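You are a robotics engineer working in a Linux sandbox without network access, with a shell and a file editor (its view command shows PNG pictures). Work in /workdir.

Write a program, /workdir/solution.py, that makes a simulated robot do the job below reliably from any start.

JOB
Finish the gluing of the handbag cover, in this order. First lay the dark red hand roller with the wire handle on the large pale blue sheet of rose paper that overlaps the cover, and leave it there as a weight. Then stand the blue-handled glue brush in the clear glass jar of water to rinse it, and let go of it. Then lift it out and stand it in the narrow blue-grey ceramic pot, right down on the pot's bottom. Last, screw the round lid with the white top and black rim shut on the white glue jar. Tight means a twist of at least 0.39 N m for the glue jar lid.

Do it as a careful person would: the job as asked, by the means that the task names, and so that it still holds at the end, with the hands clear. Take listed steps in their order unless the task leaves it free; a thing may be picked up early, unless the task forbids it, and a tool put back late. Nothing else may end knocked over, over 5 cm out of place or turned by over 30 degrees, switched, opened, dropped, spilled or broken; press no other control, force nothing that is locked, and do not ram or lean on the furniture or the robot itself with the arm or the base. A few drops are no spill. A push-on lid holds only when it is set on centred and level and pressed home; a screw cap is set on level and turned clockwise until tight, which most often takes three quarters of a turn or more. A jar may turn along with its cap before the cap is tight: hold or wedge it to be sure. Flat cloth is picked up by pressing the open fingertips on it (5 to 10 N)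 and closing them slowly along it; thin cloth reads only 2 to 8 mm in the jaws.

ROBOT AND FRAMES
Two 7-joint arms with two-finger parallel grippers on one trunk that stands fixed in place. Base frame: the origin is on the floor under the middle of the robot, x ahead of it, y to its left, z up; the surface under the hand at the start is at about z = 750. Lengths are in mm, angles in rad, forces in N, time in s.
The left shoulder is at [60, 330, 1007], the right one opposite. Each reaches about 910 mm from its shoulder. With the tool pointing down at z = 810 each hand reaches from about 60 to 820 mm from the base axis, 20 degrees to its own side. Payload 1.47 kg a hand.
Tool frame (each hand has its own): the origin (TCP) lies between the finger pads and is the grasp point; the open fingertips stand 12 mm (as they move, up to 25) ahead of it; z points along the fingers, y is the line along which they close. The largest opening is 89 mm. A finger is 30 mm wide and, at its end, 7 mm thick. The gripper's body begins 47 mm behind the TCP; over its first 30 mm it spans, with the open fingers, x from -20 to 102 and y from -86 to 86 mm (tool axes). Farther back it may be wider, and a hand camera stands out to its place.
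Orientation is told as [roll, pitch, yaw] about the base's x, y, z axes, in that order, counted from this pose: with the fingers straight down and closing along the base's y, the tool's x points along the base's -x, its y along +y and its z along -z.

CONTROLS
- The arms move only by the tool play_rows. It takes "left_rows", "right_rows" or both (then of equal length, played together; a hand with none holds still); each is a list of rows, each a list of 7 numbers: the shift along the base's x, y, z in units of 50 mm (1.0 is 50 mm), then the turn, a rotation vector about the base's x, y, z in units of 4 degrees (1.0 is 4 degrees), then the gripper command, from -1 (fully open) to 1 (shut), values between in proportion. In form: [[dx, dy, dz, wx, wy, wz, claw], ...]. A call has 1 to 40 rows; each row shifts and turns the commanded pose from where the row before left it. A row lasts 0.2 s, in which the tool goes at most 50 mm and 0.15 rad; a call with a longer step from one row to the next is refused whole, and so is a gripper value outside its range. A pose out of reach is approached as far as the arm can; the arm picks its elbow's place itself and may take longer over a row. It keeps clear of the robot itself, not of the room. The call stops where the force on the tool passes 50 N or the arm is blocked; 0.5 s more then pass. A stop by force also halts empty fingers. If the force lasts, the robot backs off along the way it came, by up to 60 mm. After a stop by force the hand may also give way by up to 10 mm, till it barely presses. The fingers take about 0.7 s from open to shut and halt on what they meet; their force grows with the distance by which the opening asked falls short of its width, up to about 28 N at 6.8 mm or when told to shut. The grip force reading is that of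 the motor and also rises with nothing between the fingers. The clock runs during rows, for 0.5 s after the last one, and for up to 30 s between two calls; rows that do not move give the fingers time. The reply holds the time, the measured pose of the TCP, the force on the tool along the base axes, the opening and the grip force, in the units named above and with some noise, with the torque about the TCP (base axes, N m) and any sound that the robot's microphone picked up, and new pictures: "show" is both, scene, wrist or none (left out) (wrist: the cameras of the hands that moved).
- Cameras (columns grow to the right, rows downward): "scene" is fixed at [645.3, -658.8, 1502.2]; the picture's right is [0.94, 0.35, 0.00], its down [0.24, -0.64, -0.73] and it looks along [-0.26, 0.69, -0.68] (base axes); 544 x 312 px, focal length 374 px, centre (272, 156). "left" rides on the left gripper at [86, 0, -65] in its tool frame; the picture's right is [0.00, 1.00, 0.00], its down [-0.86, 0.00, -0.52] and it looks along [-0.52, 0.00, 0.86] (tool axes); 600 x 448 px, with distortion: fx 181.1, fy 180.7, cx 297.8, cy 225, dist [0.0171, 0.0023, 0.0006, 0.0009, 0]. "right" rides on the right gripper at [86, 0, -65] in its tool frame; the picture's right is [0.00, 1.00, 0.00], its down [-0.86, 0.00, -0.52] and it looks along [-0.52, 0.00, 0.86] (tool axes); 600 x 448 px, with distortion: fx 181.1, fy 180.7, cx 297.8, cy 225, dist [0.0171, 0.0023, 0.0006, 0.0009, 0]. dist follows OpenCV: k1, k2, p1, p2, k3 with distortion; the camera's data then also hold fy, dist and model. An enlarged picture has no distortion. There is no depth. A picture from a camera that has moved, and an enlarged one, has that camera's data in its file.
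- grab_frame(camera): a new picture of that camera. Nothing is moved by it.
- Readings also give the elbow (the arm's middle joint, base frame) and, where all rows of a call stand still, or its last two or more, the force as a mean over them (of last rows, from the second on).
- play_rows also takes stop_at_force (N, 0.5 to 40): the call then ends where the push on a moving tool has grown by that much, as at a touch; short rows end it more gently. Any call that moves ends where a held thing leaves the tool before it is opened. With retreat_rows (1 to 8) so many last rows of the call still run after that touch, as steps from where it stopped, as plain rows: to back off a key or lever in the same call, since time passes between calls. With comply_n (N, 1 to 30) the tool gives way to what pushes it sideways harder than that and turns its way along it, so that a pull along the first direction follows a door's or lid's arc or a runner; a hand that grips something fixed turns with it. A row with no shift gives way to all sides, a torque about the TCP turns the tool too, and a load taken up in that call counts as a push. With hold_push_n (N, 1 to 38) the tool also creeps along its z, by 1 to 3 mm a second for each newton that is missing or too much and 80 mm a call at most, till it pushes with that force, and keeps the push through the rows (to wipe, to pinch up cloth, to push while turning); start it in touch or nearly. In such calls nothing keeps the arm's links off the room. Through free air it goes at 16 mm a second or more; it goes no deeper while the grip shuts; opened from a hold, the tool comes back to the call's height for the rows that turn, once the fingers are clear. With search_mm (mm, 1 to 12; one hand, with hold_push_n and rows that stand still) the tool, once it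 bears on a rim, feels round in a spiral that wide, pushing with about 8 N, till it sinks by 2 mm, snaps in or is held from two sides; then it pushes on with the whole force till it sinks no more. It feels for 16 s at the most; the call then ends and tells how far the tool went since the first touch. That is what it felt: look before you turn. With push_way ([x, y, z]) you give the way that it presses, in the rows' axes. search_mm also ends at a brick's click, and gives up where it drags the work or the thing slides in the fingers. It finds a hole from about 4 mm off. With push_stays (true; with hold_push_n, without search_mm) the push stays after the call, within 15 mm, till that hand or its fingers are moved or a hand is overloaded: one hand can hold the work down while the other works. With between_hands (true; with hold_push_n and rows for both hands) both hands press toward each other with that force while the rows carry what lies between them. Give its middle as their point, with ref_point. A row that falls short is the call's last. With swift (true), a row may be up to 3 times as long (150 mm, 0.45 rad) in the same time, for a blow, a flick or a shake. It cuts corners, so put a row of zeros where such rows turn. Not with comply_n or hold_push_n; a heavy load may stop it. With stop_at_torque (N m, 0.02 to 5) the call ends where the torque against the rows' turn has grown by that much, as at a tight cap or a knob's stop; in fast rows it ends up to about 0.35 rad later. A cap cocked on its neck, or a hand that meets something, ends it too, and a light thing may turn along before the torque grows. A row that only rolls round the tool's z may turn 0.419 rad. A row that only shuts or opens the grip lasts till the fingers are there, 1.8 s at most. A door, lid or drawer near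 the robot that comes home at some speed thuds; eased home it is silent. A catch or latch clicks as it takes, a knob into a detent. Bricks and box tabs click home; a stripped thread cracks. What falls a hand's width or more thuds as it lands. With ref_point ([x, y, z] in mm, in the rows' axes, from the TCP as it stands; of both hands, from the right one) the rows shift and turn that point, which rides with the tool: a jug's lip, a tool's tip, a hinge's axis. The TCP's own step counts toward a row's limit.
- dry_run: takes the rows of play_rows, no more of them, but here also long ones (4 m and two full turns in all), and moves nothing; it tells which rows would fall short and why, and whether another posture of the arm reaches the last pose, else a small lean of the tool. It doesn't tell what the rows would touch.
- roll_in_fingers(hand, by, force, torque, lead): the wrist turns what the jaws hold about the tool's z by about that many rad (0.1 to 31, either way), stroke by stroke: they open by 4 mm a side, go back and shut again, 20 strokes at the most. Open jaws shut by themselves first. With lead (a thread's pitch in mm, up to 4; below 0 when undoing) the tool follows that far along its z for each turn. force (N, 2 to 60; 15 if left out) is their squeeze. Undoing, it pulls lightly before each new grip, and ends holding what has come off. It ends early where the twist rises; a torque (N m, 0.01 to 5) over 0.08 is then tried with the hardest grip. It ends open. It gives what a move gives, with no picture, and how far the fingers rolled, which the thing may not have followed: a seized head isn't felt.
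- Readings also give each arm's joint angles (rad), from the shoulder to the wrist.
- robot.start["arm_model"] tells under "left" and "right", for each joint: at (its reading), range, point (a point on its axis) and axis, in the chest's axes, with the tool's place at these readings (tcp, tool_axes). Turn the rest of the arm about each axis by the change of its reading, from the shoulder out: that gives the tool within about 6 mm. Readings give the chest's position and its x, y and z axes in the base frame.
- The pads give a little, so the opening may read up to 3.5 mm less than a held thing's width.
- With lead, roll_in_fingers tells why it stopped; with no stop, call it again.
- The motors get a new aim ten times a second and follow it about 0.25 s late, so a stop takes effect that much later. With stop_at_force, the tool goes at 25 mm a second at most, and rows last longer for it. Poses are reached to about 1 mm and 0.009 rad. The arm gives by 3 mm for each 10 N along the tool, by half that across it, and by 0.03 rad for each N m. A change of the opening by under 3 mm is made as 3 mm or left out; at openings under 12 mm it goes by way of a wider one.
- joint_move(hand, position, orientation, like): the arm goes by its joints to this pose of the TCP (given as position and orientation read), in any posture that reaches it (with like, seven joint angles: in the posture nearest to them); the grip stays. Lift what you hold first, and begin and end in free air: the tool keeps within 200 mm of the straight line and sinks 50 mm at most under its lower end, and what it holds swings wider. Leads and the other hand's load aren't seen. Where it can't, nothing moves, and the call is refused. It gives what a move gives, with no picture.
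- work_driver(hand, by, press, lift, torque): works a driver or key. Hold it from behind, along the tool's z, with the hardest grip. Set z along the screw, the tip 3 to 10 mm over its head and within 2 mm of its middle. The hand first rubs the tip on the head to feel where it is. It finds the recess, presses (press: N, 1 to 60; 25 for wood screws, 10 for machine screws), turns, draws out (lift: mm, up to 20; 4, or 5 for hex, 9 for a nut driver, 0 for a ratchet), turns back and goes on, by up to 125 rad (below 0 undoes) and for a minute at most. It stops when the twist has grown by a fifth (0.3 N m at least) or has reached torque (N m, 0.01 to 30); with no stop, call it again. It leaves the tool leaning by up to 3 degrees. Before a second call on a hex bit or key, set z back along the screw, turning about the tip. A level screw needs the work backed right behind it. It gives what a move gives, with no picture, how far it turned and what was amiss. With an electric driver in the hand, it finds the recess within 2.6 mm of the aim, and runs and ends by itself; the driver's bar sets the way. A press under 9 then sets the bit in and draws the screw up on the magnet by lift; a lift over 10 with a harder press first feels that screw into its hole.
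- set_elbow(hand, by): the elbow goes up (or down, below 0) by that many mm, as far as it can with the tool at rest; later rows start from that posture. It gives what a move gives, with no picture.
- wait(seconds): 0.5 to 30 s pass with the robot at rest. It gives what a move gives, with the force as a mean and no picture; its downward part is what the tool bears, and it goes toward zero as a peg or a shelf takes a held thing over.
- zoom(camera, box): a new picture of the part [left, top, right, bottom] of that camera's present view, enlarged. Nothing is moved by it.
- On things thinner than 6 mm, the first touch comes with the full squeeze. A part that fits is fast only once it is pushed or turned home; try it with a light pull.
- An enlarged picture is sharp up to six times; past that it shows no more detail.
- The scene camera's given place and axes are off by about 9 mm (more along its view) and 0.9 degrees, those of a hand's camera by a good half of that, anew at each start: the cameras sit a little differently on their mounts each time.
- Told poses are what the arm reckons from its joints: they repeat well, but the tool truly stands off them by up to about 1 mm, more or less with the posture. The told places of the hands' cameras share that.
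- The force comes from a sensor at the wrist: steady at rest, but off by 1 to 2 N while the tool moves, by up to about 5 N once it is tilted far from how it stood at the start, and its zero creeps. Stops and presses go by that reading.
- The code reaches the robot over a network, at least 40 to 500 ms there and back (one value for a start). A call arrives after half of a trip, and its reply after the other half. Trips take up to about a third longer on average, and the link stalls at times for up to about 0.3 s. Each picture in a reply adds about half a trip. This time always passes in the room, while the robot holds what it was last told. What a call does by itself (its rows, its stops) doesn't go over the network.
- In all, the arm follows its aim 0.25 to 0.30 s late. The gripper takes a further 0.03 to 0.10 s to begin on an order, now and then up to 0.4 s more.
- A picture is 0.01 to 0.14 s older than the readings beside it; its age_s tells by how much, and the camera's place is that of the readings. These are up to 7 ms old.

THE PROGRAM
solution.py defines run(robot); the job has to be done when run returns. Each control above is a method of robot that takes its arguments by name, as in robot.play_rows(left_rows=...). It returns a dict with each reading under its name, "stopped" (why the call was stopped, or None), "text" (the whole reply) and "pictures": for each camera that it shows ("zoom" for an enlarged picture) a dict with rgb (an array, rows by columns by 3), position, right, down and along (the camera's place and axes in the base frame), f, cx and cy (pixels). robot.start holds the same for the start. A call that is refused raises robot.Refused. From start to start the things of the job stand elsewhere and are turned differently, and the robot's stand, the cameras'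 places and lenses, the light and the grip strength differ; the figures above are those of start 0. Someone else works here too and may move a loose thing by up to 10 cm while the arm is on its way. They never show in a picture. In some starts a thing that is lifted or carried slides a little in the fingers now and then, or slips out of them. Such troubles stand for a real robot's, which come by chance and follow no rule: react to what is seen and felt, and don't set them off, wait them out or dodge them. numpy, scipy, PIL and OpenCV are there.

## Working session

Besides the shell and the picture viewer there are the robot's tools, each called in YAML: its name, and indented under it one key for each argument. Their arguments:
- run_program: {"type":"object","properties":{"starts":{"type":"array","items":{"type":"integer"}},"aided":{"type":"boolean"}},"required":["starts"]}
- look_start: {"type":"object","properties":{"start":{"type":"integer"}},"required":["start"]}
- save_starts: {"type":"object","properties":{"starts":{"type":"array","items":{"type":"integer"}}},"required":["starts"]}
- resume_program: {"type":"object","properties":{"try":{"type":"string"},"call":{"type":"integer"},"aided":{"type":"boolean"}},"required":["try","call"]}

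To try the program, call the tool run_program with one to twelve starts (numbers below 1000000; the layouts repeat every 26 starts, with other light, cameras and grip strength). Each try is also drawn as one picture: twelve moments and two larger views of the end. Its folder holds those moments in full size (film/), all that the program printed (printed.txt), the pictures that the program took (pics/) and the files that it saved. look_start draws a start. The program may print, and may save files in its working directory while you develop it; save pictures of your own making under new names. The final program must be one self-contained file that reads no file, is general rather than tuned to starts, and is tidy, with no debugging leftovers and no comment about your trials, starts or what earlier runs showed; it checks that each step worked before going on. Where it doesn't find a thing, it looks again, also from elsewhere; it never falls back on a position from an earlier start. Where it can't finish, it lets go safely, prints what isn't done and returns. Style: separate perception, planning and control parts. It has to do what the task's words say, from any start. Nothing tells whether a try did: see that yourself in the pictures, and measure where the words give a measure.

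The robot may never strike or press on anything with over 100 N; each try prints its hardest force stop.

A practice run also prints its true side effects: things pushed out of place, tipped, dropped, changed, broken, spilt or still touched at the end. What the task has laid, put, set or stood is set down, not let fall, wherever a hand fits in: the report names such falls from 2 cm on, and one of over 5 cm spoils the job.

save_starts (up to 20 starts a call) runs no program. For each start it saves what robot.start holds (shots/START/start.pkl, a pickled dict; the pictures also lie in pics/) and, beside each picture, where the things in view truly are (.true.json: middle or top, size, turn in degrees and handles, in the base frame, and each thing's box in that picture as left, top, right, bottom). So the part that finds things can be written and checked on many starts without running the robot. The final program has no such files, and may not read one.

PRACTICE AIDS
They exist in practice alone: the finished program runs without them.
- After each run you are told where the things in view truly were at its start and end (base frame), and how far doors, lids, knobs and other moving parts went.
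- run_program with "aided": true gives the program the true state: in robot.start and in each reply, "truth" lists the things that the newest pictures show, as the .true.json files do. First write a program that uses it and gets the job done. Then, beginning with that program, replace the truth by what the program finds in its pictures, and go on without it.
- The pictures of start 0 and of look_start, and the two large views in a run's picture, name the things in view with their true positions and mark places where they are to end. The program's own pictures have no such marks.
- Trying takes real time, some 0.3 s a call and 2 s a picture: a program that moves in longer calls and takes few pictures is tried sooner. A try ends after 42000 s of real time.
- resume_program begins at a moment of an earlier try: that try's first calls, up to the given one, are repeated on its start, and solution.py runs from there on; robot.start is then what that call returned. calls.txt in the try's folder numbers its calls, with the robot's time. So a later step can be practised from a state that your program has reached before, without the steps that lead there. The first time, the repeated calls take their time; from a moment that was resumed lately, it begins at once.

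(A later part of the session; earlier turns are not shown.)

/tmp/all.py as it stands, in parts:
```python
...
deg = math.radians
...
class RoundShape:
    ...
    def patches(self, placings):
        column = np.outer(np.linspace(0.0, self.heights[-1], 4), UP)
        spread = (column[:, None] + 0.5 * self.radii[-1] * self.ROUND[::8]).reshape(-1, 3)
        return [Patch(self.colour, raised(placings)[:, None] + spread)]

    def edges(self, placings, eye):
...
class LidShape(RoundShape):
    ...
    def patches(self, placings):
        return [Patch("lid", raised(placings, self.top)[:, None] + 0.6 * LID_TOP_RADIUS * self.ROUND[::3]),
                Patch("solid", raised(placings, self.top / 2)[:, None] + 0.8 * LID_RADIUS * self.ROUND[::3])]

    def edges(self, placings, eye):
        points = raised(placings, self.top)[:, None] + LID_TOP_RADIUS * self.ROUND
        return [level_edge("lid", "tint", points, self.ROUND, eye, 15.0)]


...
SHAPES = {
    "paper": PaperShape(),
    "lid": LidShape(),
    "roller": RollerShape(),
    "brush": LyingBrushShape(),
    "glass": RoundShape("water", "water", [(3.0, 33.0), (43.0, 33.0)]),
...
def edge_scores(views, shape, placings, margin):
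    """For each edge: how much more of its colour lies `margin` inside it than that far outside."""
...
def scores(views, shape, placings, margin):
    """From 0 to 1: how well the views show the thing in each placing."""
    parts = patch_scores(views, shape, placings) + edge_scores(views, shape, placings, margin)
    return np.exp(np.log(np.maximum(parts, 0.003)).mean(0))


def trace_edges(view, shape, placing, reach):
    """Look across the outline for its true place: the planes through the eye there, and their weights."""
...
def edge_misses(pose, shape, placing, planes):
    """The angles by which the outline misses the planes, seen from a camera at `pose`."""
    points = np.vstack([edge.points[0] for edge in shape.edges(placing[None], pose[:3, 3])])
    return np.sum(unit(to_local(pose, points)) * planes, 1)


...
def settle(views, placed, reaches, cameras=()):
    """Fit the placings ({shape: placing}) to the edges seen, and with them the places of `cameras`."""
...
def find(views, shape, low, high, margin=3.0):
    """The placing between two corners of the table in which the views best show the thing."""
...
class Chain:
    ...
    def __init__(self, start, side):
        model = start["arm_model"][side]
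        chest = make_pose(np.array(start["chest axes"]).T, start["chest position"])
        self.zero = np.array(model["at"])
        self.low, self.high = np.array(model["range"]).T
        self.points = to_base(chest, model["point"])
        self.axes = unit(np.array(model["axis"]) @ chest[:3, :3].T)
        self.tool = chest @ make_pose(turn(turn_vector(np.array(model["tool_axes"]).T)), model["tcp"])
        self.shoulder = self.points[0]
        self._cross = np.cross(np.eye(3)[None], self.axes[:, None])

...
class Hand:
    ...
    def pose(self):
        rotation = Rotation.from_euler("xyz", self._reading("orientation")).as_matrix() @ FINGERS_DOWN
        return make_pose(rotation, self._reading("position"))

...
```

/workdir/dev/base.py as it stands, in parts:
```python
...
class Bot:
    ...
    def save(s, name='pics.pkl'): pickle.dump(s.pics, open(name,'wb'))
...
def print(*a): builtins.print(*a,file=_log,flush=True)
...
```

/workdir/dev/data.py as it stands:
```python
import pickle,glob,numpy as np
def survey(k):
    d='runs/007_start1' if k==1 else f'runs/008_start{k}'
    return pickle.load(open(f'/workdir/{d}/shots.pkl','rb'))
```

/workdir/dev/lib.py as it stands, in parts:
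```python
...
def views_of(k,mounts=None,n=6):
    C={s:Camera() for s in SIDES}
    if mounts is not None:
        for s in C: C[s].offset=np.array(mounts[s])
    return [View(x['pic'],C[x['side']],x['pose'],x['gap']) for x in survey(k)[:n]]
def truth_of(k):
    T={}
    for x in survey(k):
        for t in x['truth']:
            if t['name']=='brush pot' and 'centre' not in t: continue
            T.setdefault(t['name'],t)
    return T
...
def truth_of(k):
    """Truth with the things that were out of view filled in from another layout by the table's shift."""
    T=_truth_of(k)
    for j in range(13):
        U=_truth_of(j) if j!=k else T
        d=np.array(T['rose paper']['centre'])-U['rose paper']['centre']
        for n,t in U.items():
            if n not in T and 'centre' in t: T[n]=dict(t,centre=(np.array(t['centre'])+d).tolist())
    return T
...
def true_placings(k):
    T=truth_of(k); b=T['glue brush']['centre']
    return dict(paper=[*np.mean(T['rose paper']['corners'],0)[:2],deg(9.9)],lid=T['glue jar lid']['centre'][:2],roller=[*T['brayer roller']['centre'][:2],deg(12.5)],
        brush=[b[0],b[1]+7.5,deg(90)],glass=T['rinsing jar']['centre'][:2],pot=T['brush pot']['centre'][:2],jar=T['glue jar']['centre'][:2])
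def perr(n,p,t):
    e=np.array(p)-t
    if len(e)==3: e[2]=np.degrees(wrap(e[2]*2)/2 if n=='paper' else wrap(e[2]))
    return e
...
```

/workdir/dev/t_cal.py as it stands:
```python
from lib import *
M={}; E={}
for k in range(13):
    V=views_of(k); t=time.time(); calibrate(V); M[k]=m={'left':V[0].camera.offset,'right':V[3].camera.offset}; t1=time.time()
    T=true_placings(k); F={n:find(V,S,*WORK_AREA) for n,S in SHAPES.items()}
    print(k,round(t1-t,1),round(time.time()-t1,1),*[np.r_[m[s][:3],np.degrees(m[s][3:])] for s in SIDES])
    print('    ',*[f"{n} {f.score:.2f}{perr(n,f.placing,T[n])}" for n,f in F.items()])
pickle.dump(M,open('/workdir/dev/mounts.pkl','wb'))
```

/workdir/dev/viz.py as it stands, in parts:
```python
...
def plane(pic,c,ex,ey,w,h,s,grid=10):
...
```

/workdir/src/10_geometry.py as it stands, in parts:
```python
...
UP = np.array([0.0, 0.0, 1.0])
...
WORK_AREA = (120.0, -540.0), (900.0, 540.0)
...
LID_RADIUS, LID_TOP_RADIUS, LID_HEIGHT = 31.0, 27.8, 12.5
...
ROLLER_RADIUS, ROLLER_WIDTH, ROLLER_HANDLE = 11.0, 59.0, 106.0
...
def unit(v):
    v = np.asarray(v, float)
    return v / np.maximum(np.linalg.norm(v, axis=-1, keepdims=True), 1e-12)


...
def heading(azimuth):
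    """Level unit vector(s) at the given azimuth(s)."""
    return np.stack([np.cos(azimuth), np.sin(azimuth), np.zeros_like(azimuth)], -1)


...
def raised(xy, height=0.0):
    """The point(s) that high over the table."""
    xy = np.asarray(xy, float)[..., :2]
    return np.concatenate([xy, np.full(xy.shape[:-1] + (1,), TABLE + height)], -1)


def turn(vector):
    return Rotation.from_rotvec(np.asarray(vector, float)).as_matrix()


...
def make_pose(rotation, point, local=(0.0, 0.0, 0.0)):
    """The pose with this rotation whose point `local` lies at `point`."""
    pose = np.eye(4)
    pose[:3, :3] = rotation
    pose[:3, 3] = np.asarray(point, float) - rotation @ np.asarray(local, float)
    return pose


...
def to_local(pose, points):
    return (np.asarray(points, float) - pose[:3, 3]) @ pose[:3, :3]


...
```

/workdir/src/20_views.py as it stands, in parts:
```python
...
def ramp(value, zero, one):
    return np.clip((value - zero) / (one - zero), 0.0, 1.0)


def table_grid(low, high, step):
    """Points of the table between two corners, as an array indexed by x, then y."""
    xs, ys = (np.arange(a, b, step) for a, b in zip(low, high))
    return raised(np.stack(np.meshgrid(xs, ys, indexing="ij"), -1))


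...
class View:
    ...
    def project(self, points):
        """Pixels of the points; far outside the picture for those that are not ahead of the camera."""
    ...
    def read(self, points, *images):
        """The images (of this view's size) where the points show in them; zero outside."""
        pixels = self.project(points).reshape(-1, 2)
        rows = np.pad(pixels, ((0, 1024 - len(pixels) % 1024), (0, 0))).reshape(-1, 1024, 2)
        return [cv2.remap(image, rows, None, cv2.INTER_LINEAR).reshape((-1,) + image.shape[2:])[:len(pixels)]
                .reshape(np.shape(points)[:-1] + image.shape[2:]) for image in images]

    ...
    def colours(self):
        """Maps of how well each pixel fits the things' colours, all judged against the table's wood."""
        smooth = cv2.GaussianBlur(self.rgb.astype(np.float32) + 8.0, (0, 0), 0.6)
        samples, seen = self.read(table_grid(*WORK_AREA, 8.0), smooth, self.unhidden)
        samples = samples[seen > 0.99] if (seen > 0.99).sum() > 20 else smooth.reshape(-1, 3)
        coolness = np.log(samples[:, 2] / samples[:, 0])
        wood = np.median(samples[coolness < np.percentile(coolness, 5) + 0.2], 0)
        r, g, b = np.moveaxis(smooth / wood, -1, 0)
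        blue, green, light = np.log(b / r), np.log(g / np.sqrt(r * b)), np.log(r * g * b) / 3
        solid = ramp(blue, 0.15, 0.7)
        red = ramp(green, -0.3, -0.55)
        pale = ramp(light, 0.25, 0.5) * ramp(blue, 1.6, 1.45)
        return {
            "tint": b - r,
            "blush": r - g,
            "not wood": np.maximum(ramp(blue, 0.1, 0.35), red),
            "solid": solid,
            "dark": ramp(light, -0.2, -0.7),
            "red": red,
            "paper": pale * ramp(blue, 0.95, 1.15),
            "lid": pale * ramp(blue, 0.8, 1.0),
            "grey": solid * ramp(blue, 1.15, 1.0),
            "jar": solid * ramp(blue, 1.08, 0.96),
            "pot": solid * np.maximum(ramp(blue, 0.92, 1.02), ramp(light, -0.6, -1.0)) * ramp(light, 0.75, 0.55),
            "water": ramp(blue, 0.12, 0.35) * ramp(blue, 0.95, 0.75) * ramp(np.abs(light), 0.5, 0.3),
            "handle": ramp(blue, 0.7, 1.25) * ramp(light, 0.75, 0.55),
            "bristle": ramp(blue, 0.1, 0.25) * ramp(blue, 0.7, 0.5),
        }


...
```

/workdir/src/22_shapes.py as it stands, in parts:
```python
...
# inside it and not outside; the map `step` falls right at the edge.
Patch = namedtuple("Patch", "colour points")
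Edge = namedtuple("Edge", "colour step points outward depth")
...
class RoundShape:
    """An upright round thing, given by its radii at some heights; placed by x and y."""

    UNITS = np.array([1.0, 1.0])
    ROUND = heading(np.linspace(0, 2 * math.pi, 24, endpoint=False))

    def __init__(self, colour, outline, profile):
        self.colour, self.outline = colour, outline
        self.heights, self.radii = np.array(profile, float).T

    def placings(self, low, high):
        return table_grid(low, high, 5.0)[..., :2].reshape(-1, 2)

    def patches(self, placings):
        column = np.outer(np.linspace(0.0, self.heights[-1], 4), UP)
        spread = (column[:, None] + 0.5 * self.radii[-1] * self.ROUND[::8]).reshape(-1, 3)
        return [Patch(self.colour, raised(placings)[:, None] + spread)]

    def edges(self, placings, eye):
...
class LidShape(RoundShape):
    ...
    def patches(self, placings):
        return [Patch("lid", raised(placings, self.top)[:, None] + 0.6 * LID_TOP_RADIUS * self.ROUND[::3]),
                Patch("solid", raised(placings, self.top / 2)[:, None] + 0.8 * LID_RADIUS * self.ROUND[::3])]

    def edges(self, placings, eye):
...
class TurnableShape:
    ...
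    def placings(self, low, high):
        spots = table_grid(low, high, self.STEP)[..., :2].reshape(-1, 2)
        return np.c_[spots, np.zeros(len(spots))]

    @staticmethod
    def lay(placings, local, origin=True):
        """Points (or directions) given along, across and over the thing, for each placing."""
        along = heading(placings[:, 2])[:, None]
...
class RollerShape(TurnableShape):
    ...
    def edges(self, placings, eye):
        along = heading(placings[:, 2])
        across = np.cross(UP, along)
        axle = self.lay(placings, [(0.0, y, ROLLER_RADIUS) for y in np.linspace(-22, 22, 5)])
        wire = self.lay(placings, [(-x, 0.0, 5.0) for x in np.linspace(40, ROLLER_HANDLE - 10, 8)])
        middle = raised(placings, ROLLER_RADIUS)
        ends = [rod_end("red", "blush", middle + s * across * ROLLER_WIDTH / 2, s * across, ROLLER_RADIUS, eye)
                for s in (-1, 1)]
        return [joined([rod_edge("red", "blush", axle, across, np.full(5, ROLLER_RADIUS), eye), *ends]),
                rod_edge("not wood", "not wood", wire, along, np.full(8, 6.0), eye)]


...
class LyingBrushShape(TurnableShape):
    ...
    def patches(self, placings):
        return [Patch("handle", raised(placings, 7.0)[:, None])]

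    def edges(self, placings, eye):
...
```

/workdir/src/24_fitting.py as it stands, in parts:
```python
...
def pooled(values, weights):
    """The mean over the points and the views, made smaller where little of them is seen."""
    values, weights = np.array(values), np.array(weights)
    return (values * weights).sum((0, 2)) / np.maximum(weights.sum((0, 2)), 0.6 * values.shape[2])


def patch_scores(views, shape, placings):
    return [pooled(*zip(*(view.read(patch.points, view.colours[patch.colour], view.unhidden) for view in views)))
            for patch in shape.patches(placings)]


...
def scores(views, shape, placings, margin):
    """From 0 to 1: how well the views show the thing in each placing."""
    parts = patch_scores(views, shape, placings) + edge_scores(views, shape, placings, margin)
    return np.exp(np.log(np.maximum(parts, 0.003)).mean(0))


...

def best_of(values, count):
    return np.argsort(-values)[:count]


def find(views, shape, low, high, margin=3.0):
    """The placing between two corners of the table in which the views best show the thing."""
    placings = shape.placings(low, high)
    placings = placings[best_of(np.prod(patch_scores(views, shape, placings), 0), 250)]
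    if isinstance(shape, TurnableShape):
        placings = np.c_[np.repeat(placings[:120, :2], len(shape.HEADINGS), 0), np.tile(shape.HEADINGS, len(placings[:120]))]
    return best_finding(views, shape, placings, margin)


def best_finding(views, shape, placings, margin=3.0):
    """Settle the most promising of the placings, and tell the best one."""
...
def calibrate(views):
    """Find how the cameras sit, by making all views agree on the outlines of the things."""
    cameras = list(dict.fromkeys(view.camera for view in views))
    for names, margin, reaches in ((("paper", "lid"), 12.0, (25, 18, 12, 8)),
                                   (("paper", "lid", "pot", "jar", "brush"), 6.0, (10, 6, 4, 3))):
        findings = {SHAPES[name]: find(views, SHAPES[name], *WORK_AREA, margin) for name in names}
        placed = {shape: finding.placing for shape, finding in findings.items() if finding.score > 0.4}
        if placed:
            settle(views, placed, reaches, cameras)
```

```bash
cd /workdir/dev; cat >> lib.py <<'EOF'
def overlay(v,shape,p,field=None,size=300,radius=None):
    E=shape.edges(np.array([p],float),v.eye); uv=v.project(np.vstack([e.points[0] for e in E]))
    c=(uv.max(0)+uv.min(0))/2; r=radius or max(12,(uv.max(0)-uv.min(0)).max()*0.7); s=size/2/r
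    A=np.array([[s,0,size/2-s*c[0]],[0,s,size/2-s*c[1]]],float)
    F=v.rgb if field is None else np.dstack([np.clip(v.colours[field]*255,0,255).astype(np.uint8)]*3)
    im=cv2.warpAffine((F*(0.6+0.4*v.unhidden[...,None])).astype(np.uint8),A,(size,size),flags=cv2.INTER_CUBIC)
    for e,col in zip(E,[(255,0,0),(0,255,0),(0,255,255),(255,0,255)]):
        for a,b in zip(v.project(e.points[0]),v.project(e.points[0]+3*e.outward[0])):
            a=tuple(np.round(a*s+A[:,2]).astype(int)); b=tuple(np.round(b*s+A[:,2]).astype(int)); cv2.circle(im,a,2,col,-1); cv2.line(im,a,b,col,1)
    return im
EOF
cat > t_o.py <<'EOF'
from lib import *
M=pickle.load(open('mounts.pkl','rb'))
ims=[]
V=views_of(8,M[8]); T=true_placings(8)
for f in (None,'red','not wood'): ims+=[overlay(v,SHAPES['roller'],T['roller'],f) for v in V]
sc=np.full((300,300,3),255,np.uint8); sc2=sc.copy()
for k in range(13):
    V=views_of(k,M[k]); T=true_placings(k)
    for v in V:
        sm=cv2.GaussianBlur(v.rgb.astype(np.float32)+8,(0,0),.6); a,seen=v.read(table_grid(*WORK_AREA,8.),sm,v.unhidden); a=a[seen>.99]; c=np.log(a[:,2]/a[:,0]); w=np.median(a[c<np.percentile(c,5)+.2],0)
        for n,col in (('pot',(0,0,255)),('jar',(255,0,0))):
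            x,seen=v.read(SHAPES[n].patches(np.array([T[n]],float))[0].points[0],sm,v.unhidden); D=np.log(x[seen>.99]/w)
            for d in D:
                cv2.circle(sc,(int((d[2]-d[0])*200),int(100-d.mean()*80)),0,col,-1); cv2.circle(sc2,(int((d[1]-d[0])*400),int(100-d.mean()*80)),0,col,-1)
ims+=[sc,sc2]
save('a',ims,6)
EOF
python3 t_o.py
```

```text
(no output)
```

View /workdir/v/a.png

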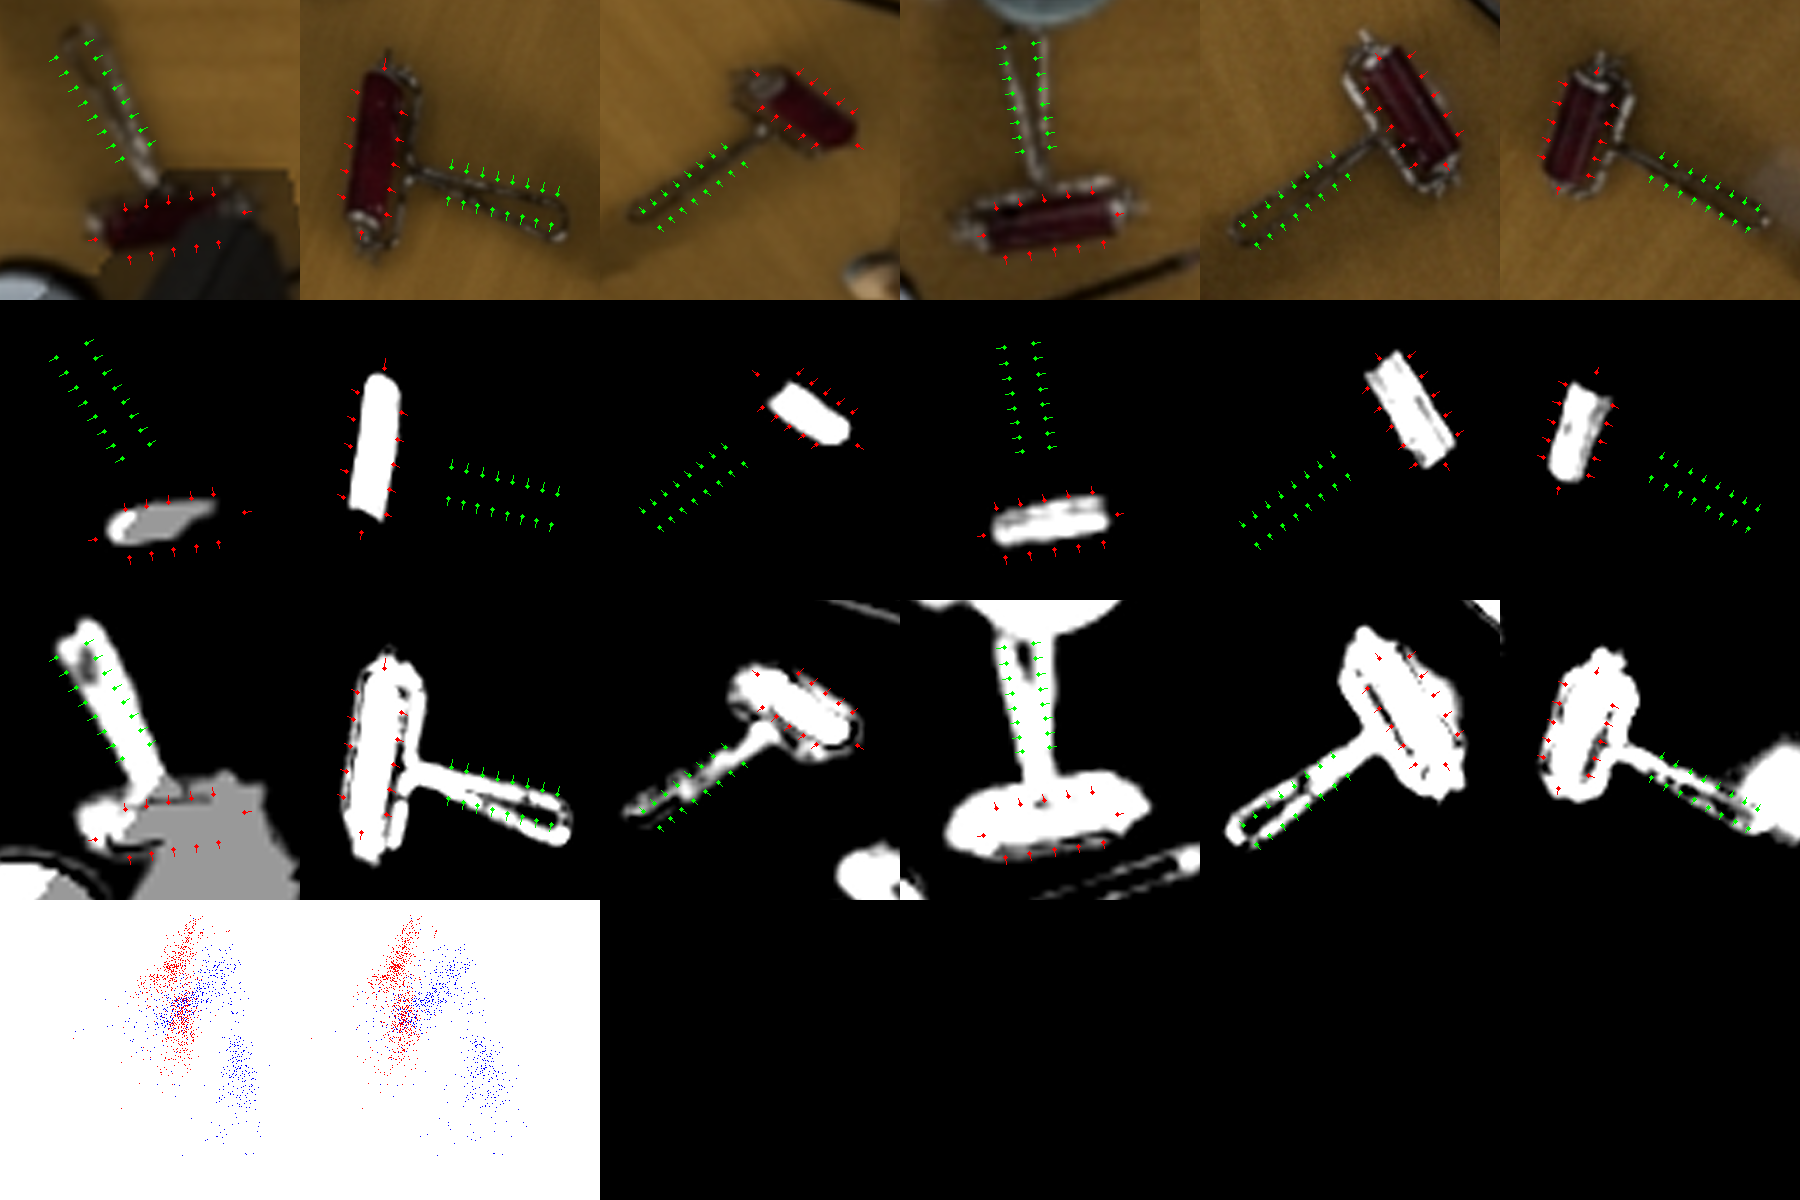

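```bash
cd /workdir; python3 - <<'EOF'
p='/workdir/src/20_views.py'; s=open(p).read()
s=s.replace('''            "jar": solid * ramp(blue, 1.08, 0.96),
            "pot": solid * np.maximum(ramp(blue, 0.92, 1.02), ramp(light, -0.6, -1.0)) * ramp(light, 0.75, 0.55),
''','''            "jar": solid * ramp(blue, 1.1, 0.98),
            "pot": ramp(blue, 0.92, 1.06) * ramp(light, 0.4, 0.0),
''')
open(p,'w').write(s)
p='/workdir/src/22_shapes.py'; s=open(p).read()
s=s.replace('Patch = namedtuple("Patch", "colour points")','Patch = namedtuple("Patch", "colour points lacking", defaults=[False])')
s=s.replace('''        column = np.outer(np.linspace(0.0, self.heights[-1], 4), UP)
        spread = (column[:, None] + 0.5 * self.radii[-1] * self.ROUND[::8]).reshape(-1, 3)
        return [Patch(self.colour, raised(placings)[:, None] + spread)]
''','''        feet = raised(placings)[:, None]
        return [Patch(self.colour, feet + self.heights[-1] * UP + 0.55 * self.radii[-1] * self.ROUND[::4]),
                Patch(self.outline, feet + np.outer([0.1, 0.35, 0.6], UP) * self.heights[-1])]
''')
s=s.replace('''                Patch("solid", raised(placings, self.top / 2)[:, None] + 0.8 * LID_RADIUS * self.ROUND[::3])]
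''','''                Patch("lid", raised(placings, self.top)[:, None] + 1.3 * LID_RADIUS * self.ROUND[::3], True)]
''')
s=s.replace('''        return [Patch("handle", raised(placings, 7.0)[:, None])]
''','''        spots = raised(placings, 7.0)[:, None]
        return [Patch("handle", spots), Patch("handle", spots + 20.0 * RoundShape.ROUND[::3], True)]
''')
s=s.replace("np.linspace(-22, 22, 5)","np.linspace(-18, 18, 5)").replace("s * across * ROLLER_WIDTH / 2, s * across, ROLLER_RADIUS, eye)","s * across * 25.0, s * across, 0.0, eye)").replace("np.full(5, ROLLER_RADIUS)","np.full(5, 9.5)")
open(p,'w').write(s)
p='/workdir/src/24_fitting.py'; s=open(p).read()
s=s.replace('''    return [pooled(*zip(*(view.read(patch.points, view.colours[patch.colour], view.unhidden) for view in views)))
            for patch in shape.patches(placings)]
''','''    def fit(view, patch):
        colour, seen = view.read(patch.points, view.colours[patch.colour], view.unhidden)
        return 1.0 - colour if patch.lacking else colour, seen

    return [pooled(*zip(*(fit(view, patch) for view in views))) for patch in shape.patches(placings)]
''')
s=s.replace("return np.exp(np.log(np.maximum(parts, 0.003)).mean(0))","return np.prod(np.maximum(parts, 0.01), 0)")
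s=s.replace('''    placings = placings[best_of(np.prod(patch_scores(views, shape, placings), 0), 250)]
    if isinstance(shape, TurnableShape):
        placings = np.c_[np.repeat(placings[:120, :2], len(shape.HEADINGS), 0), np.tile(shape.HEADINGS, len(placings[:120]))]
    return best_finding(views, shape, placings, margin)
''','''    promise = np.prod(patch_scores(views, shape, placings), 0)
    count = min(np.sum(promise >= 0.5 * promise.max()), 10000 // len(shape.HEADINGS))
    return best_finding(views, shape, shape.in_all_headings(placings[np.argsort(-promise)[:count]]), margin)
''').replace('''def best_of(values, count):
    return np.argsort(-values)[:count]


''','').replace("finding.score > 0.4","finding.score > 0.25")
open(p,'w').write(s)
p='/workdir/src/22_shapes.py'; s=open(p).read()
s=s.replace('''    UNITS = np.array([1.0, 1.0])
''','''    UNITS, HEADINGS = np.array([1.0, 1.0]), [0.0]
''').replace('''        return table_grid(low, high, 5.0)[..., :2].reshape(-1, 2)
''','''        return table_grid(low, high, 5.0)[..., :2].reshape(-1, 2)

    def in_all_headings(self, placings):
        return placings
''').replace('''        return np.c_[spots, np.zeros(len(spots))]
''','''        return np.c_[spots, np.zeros(len(spots))]

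    def in_all_headings(self, placings):
        return np.c_[np.repeat(placings[:, :2], len(self.HEADINGS), 0), np.tile(self.HEADINGS, len(placings))]
''')
open(p,'w').write(s)
EOF
cd dev; python3 t_cal.py
```

```text
0 3.2 2.2 [ 3.3 -0.2  1.8  0.4 -0.5  0.7] [ 4.6 -0.7 -0.4  0.4 -0.3  0.6]
     paper 0.83[ 0.  -0.6 -0.3] lid 1.00[-1.   1.1] roller 0.42[-0.7 -3.  -7.4] brush 0.34[-0.2 -0.3 -0.4] glass 0.63[0.7 0.5] pot 0.68[-0.6 -0.2] jar 0.91[-0.3  0.4]
1 3.0 1.9 [-0.2 -4.4 -0.3  0.6 -0.  -0.6] [ -3.8  -4.3 -10.   -0.4  -0.6  -0.1]
     paper 0.83[-1.5 -0.5 -0.1] lid 1.00[-1.5  1.3] roller 0.43[-1.2 -1.1 -1.4] brush 0.37[-2.8 -1.7  0.1] glass 0.60[-1.5 -0.9] pot 0.74[-1.4 -0.7] jar 0.87[-1.3 -0.2]
2 2.9 1.9 [ 2.8  0.4  0.6  0.2  0.3 -0.5] [-1.1 -3.6  8.1  0.   0.7 -0.6]
     paper 0.84[-1.8 -0.1  0.2] lid 1.00[-0.2  1.6] roller 0.39[-0.8  0.6  0.2] brush 0.40[-0.6 -3.3 -0.1] glass 0.51[-2.3 -0.7] pot 0.56[-1.4 -4.1] jar 0.88[-0.6 -1.4]
3 2.9 1.9 [ 2.7  3.7  7.1 -0.1  0.   0.8] [-2.7  2.   0.3 -0.2 -0.2  0.2]
     paper 0.85[ 0.5 -1.6 -0.6] lid 0.99[-2.1  0.4] roller 0.40[-1.2 -0.4 -0.8] brush 0.38[-0.2 -0.3 -0.6] glass 0.47[1.5 1.2] pot 0.89[-1.5  1.1] jar 0.93[0.1 0.9]
4 3.1 2.1 [ 0.5 -1.6  6.8 -0.2  0.1  0.1] [ 2.5  3.6 -3.4  0.  -0.3  0.4]
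     paper 0.82[ 0.9 -1.8 -0.7] lid 1.00[-1.2 -1.1] roller 0.39[-1.1 -2.1 -4.9] brush 0.36[-0.8  1.  -0.9] glass 0.66[1.1 1.1] pot 0.80[-2.1 -1.4] jar 0.83[-1.9  0.7]
5 3.0 1.9 [-0.6  3.2 -4.3  1.1 -0.4 -0.2] [ 1.2  0.3  7.4  0.   0.3 -0.2]
     paper 0.84[-1.3 -0.7 -0.2] lid 1.00[-1.7  1.8] roller 0.44[-1.9 -0.3 -3. ] brush 0.42[-0.7  0.5 -0.3] glass 0.52[-0.3  0.4] pot 0.72[-0.5  0. ] jar 0.79[-0.5  0.1]
6 3.0 2.2 [ 0.3  0.4  3.9  0.4  0.3 -0. ] [-1.1  5.5 -1.  -0.2  0.4 -0.1]
     paper 0.83[-1.7 -1.2 -0.4] lid 1.00[-3.1  0.7] roller 0.37[-3.  -0.5 -0.3] brush 0.35[-2.1  0.3 -0.6] glass 0.39[-0.2  0.9] pot 0.82[-2.1 -0.2] jar 0.78[-2.3  0.3]
7 3.0 2.0 [ 0.4  0.6 -6.8  0.2  0.2 -0. ] [-3.6 -0.5 11.   0.  -0.3  0.2]
     paper 0.81[ 0.4 -0.6 -0.3] lid 0.94[-0.3  0.5] roller 0.38[-0.7  1.6  1.6] brush 0.37[-0.6  0.6  0.1] glass 0.73[1.4 0.4] pot 0.72[-0.9 -0.7] jar 0.92[0.2 0.4]
8 3.0 2.0 [-2.   1.1 -2.2  0.4 -0.1  0. ] [-3.2  4.   0.7  0.1 -0.2 -0.2]
     paper 0.84[ 0.9 -0.7 -0.5] lid 0.99[-0.7  0.3] roller 0.40[-0.5 -4.  -7. ] brush 0.34[-1.1 -1.1 -1.1] glass 0.77[0.2 1.5] pot 0.77[-0.6  0.2] jar 0.87[-0.7 -1.5]
9 3.0 2.1 [ 1.6  2.6  4.3 -0.   0.2  0. ] [ 1.   1.2 14.3 -0.3 -0.  -0.1]
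     paper 0.81[-0.6 -0.2 -0.1] lid 0.99[-0.7  2.3] roller 0.42[-0.7  0.  -5.2] brush 0.39[ 0.7  1.1 -0.6] glass 0.46[0.3 0.9] pot 0.78[1.2 1.6] jar 0.91[0.7 1.1]
10 2.7 1.8 [-2.8  3.4 -7.9  0.2  0.9  0. ] [ 1.8  1.5 -5.5 -0.1  0.6 -0.8]
     paper 0.84[-1.6 -0.4  0.1] lid 0.99[-0.4  1.8] roller 0.34[-0.9  0.6 -0.1] brush 0.38[-0.9 -2.1 -0.2] glass 0.74[-0.2 -1.4] pot 0.69[ 2.2 -3. ] jar 0.83[ 1.3 -2.6]
11 2.6 1.6 [-1.3  6.8 -3.2 -0.1  0.3 -0.2] [-1.6 -0.5  4.9  0.   0.4 -0.6]
     paper 0.86[-1.2 -0.4 -0. ] lid 0.96[-0.8  1.7] roller 0.39[-1.3  0.6  0.4] brush 0.42[-0.7 -1.7 -0.2] glass 0.74[-1.3  0.2] pot 0.82[-0.8 -0.3] jar 0.76[-0.3 -1.5]
12 2.7 1.9 [ -0.3   2.7 -16.5   0.2  -0.1  -0. ] [ 1.   0.2 -3.7  0.1  0.5  0.1]
     paper 0.83[ 0.5 -0.9 -0.6] lid 0.98[-1.7 -0.2] roller 0.38[-1.4  0.8  1. ] brush 0.41[-0.8  0.4 -0.8] glass 0.56[-0.1  0.2] pot 0.71[-2.5  0.2] jar 0.94[-1.7 -0.2]
```

```bash
cd /workdir/dev; cat > t_cal2.py <<'EOF'
from lib import *
M=pickle.load(open('mounts.pkl','rb'))
names=('paper','lid','pot','jar','brush')
def fit(k,extra,fixed=False,perview=0):
    V=views_of(k,M[k]); T=true_placings(k)
    P=settle(V,{SHAPES[n]:T[n] for n in names},(6,3))
    meas=[(v,S,*trace_edges(v,S,P[S],3)) for v in V for S in P]
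    sc=np.r_[4,4,7,.009,.009,.009,np.array([.01,.01,.01,.005])*extra]
    def res(u):
        cams={V[0].camera:u[:10]*sc,V[3].camera:u[10:20]*sc}; o=20; Q={}
        for n in names:
            S=SHAPES[n]; Q[S]=T[n]+u[o:o+len(S.UNITS)]*S.UNITS*(0.4 if fixed else 30); o+=len(S.UNITS)
        pv=u[o:].reshape(6,6)*[.5,.5,.5,.002,.002,.002]*perview
        out=[u*1.0]
        for v,S,pl,w in meas:
            c=cams[v.camera]; d=c[:6]+pv[V.index(v)]; pose=v.told@make_pose(turn(d[3:]),d[:3])
            l=to_local(pose,np.vstack([e.points[0] for e in S.edges(Q[S][None],pose[:3,3])])); xy=l[:,:2]/np.maximum(l[:,2:],1)
            xy=(xy*(1+c[6])+c[7:9])*(1+c[9]*np.minimum((xy**2).sum(1,keepdims=True),4))
            out.append((np.sum(unit(np.c_[xy,np.ones(len(xy))])*pl,1)/0.002)[w>0.8])
        return np.concatenate(out)
    r=optimize.least_squares(res,np.zeros(20+12+36),loss='soft_l1',max_nfev=12)
    print('  ',k,extra,fixed,perview,round(r.cost),'med %.2f px'%(np.median(np.abs(r.fun[68:]))*.002*181),*[np.r_[c[:3],np.degrees(c[3:6]),c[6:]*100] for c in (r.x[:10]*sc,r.x[10:20]*sc)], r.x[20:32]*(0.4 if fixed else 30))
for k in (2,4,10):
    for e,f,p in (((0,0,0,0),False,0),((1,0,0,0),False,0),((1,1,1,1),False,0),((0,0,0,0),False,1),((0,0,0,0),True,1)): fit(k,np.array(e),f,p)
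    s=pickle.load(open(f'/workdir/shots/{k}/start.pkl','rb')); print(s['chest position'],np.array(s['chest axes']).round(4).tolist(),truth_of(k)['rose paper']['corners'])
EOF
python3 t_cal2.py
```

```text
   2 [0 0 0 0] False 0 355 med 0.26 px [ 2.9  0.7  0.6  0.3  0.3 -0.5 -0.  -0.  -0.  -0. ] [-1.  -4.1  8.3 -0.   0.7 -0.7  0.  -0.  -0.  -0. ] [-1.8 -0.3  0.3 -0.2  1.6 -1.7 -4.5 -0.5 -1.4 -0.8 -3.6 -0.3]
   2 [1 0 0 0] False 0 354 med 0.25 px [ 2.7  0.6  0.4  0.3  0.3 -0.5  0.1  0.  -0.   0. ] [-1.  -3.5 10.9  0.1  0.7 -0.7 -0.7  0.   0.   0. ] [-1.8 -0.2  0.3 -0.2  1.7 -1.4 -4.6 -0.4 -1.5 -0.7 -3.7 -0.2]
   2 [1 1 1 1] False 0 342 med 0.23 px [ 1.4  0.7 -1.7 -0.1  0.3 -0.5  0.7 -0.3  0.7 -0.3] [ 0.2 -3.8 11.3  0.1  0.8 -0.7 -0.7  0.6 -0.1 -0.1] [-2.  -0.1  0.4 -0.3  1.8 -1.6 -4.9 -0.4 -1.6 -0.7 -3.8 -0.4]
   2 [0 0 0 0] False 1 278 med 0.17 px [ 2.6  1.   2.3  0.3  0.3 -0.3  0.   0.   0.  -0. ] [ 0.6 -4.5 11.2 -0.   0.3 -0.5 -0.   0.  -0.   0. ] [-0.4 -0.  -0.  -0.9  2.8  0.2 -0.5  0.7  0.6  1.2 -1.1 -0.6]
   2 [0 0 0 0] True 1 290 med 0.17 px [ 2.8  0.9  2.1  0.3  0.2 -0.2 -0.  -0.   0.  -0. ] [ 0.8 -4.6 10.8 -0.1  0.3 -0.4  0.   0.  -0.   0. ] [-0.1 -0.3 -0.2 -0.9  2.1 -0.2 -0.2  0.5  0.5  0.8 -0.3 -0.6]
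[0.1, 0.2, 1007.0] [[1.0, -0.0002, 0.0], [0.0002, 1.0, 0.0], [0.0, 0.0, 1.0]] [[684.0, 92.0, 750.0], [659.0, 238.0, 751.0], [452.0, 203.0, 750.0], [477.0, 57.0, 750.0]]
   4 [0 0 0 0] False 0 344 med 0.24 px [ 0.7 -1.6  6.8 -0.2  0.1  0.1 -0.  -0.   0.   0. ] [ 2.7  3.4 -3.6 -0.  -0.4  0.4 -0.  -0.   0.   0. ] [ 1.  -1.9 -1.  -1.4 -1.2 -2.2 -2.  -2.2  0.8 -1.   0.1 -1.2]
   4 [1 0 0 0] False 0 342 med 0.22 px [ 0.7 -2.2  4.7 -0.3  0.1  0.1  0.6  0.   0.   0. ] [ 2.7  3.4 -3.1  0.  -0.4  0.4 -0.1 -0.  -0.  -0. ] [ 0.9 -1.9 -1.  -1.5 -1.1 -2.1 -2.  -2.1  0.7 -1.   0.1 -1.2]
   4 [1 1 1 1] False 0 333 med 0.23 px [ 1.1 -1.9  5.1 -0.4  0.1  0.1  0.6  0.1  0.3 -0.2] [ 3.1  4.6 -5.6 -0.3 -0.3  0.4  0.3  0.2  0.9  0.2] [ 0.8 -2.1 -0.9 -1.7 -1.  -2.3 -2.4 -2.1  0.8 -0.9  0.3 -1.3]
   4 [0 0 0 0] False 1 299 med 0.19 px [ 0.3 -1.5  8.  -0.2  0.2  0.  -0.  -0.   0.   0. ] [ 2.8  4.1 -2.   0.1 -0.4  0.3 -0.  -0.   0.  -0. ] [ 0.3 -1.6 -0.7 -1.7  0.2 -1.2 -0.4 -1.1  1.2 -0.3  0.1 -1.1]
   4 [0 0 0 0] True 1 309 med 0.19 px [-0.2 -1.4  7.8 -0.2  0.2 -0.2 -0.  -0.  -0.  -0. ] [ 2.4  4.3 -1.9  0.2 -0.2  0.2  0.  -0.   0.  -0. ] [ 0.1 -1.  -0.4 -1.   0.9  0.1 -0.3 -0.2  0.7  0.  -0.1 -0.8]
[-0.2, -0.1, 1007.0] [[1.0, -0.0002, 0.0], [0.0002, 1.0, 0.0], [0.0, 0.0, 1.0]] [[734.0, 192.0, 750.0], [709.0, 338.0, 751.0], [502.0, 303.0, 750.0], [527.0, 157.0, 750.0]]
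   10 [0 0 0 0] False 0 439 med 0.27 px [-3.3  3.3 -8.2  0.2  0.9  0.1 -0.  -0.  -0.  -0. ] [ 1.9  1.4 -5.7 -0.1  0.6 -0.8 -0.   0.  -0.   0. ] [-1.6 -0.4  0.1 -0.1  1.6  2.  -3.3  1.3 -2.6 -1.5 -2.4 -0.5]
   10 [1 0 0 0] False 0 437 med 0.27 px [-3.2  3.8 -6.2  0.3  0.9  0.1 -0.5  0.   0.   0. ] [ 1.9  0.9 -8.7 -0.2  0.5 -0.7  0.7 -0.  -0.  -0. ] [-1.5 -0.5  0.1 -0.   1.5  1.8 -3.6  1.1 -2.7 -1.6 -2.3 -0.5]
   10 [1 1 1 1] False 0 423 med 0.26 px [-6.3  3.3 -4.5  0.2  0.9  0.1 -0.6 -0.8 -0.  -0.5] [ 2.5  0.6 -8.3 -0.   0.6 -0.8  0.6  0.3 -0.4  0.1] [-1.8 -0.2  0.2  0.4  1.4  1.8 -3.7  1.1 -2.8 -1.5 -2.4 -0.6]
   10 [0 0 0 0] False 1 374 med 0.19 px [-2.3  3.5 -6.2  0.3  0.8  0.1  0.  -0.   0.   0. ] [ 3.5  3.2 -4.   0.2  0.3 -0.6  0.  -0.  -0.  -0. ] [-0.5 -1.6  0.  -0.1  1.1  2.  -1.6  1.6 -1.4  0.3 -1.  -1. ]
   10 [0 0 0 0] True 1 386 med 0.18 px [-2.1  3.5 -6.4  0.3  0.7  0.3  0.   0.  -0.   0. ] [ 4.   3.  -4.   0.1  0.2 -0.3 -0.  -0.  -0.   0. ] [ 0.1 -1.4 -0.3 -0.8  0.7  0.4 -0.4  0.4 -0.3 -0.1  0.  -1.1]
[0.0, 0.1, 1007.1] [[1.0, -0.0002, 0.0], [0.0002, 1.0, 0.0], [0.0, 0.0, 1.0]] [[734.0, 142.0, 750.0], [709.0, 288.0, 751.0], [502.0, 253.0, 750.0], [527.0, 107.0, 750.0]]
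```

```bash
cd /workdir/dev; cat > t_o.py <<'EOF'
from lib import *
M=pickle.load(open('mounts.pkl','rb'))
V=views_of(8,M[8]); T=true_placings(8); S=SHAPES['roller']
f=find(V,S,*WORK_AREA); print(f, T['roller'])
p=f.placing
for i in range(6):
    p=settle(V,{S:p},(10,))[S]; print(perr('roller',p,T['roller']),scores(V,S,p[None],3),np.ravel(edge_scores(V,S,p[None],3)))
for v in V[1:2]:
    pl,w=trace_edges(v,S,f.placing,10); print(edge_misses(v.pose,S,f.placing,pl)*450); print(w)
p=T['roller']
for i in range(3):
    p=settle(V,{S:p},(3,))[S]; print(perr('roller',p,T['roller']),scores(V,S,p[None],3))
save('a',[overlay(v,S,f.placing,'not wood') for v in V],6)
EOF
python3 t_o.py
```

```text
Finding(placing=array([646.6, -83. ,   6.4]), score=np.float32(0.401404)) [647.0, -79.0, 0.2181661564992912]
[-0.1 -4.  -6.3] [0.4] [0.8 0.5]
[-0.  -4.  -6.3] [0.4] [0.8 0.5]
[-0.1 -3.8 -5.9] [0.4] [0.8 0.5]
[-0.1 -3.9 -6.1] [0.4] [0.8 0.5]
[-0.  -3.9 -6.1] [0.4] [0.8 0.5]
[-0.  -3.8 -6. ] [0.4] [0.8 0.5]
[ 4.6  1.9  0.1 -0.8 -1.4 -3.1 -2.3 -1.   0.2  1.1 -3.2 -3.3  1.4  2.1  1.5  0.5  0.2  0.1 -0.7 -0.1 -0.5 -1.8 -2.8 -3.4 -4.9  7.   7.4  6.3]
[1. 1. 1. 1. 1. 1. 1. 1. 1. 1. 1. 1. 1. 1. 1. 1. 1. 1. 1. 1. 1. 1. 1. 1. 1. 1. 1. 1.]
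[-0.3 -0.1 -0.1] [0.3]
[-0.3 -0.1 -0.1] [0.3]
[-0.3 -0.2 -0.2] [0.3]
```

```bash
cd /workdir/dev; cat > t_o.py <<'EOF'
from lib import *
from viz import plane
p=pickle.load(open('/workdir/runs/002_start0/pics.pkl','rb'))
a=deg(12.5); ex=heading(a); ey=-np.cross(UP,ex)
ims=[plane(p[1][1],np.array([597,-79,756])-45*ex,ex,ey,150,100,6), plane(p[5][1],[270,-97,757],[0,1,0],[1,0,0],200,60,4.5)]
print([c for c,_,_ in p])
save('a',ims,2)
EOF
python3 t_o.py
```

```text
['right', 'right_zoom', 'right', 'right_zoom', 'right', 'right_zoom', 'right', 'right_zoom', 'right', 'right_zoom', 'scene_zoom', 'left', 'left_zoom']
```

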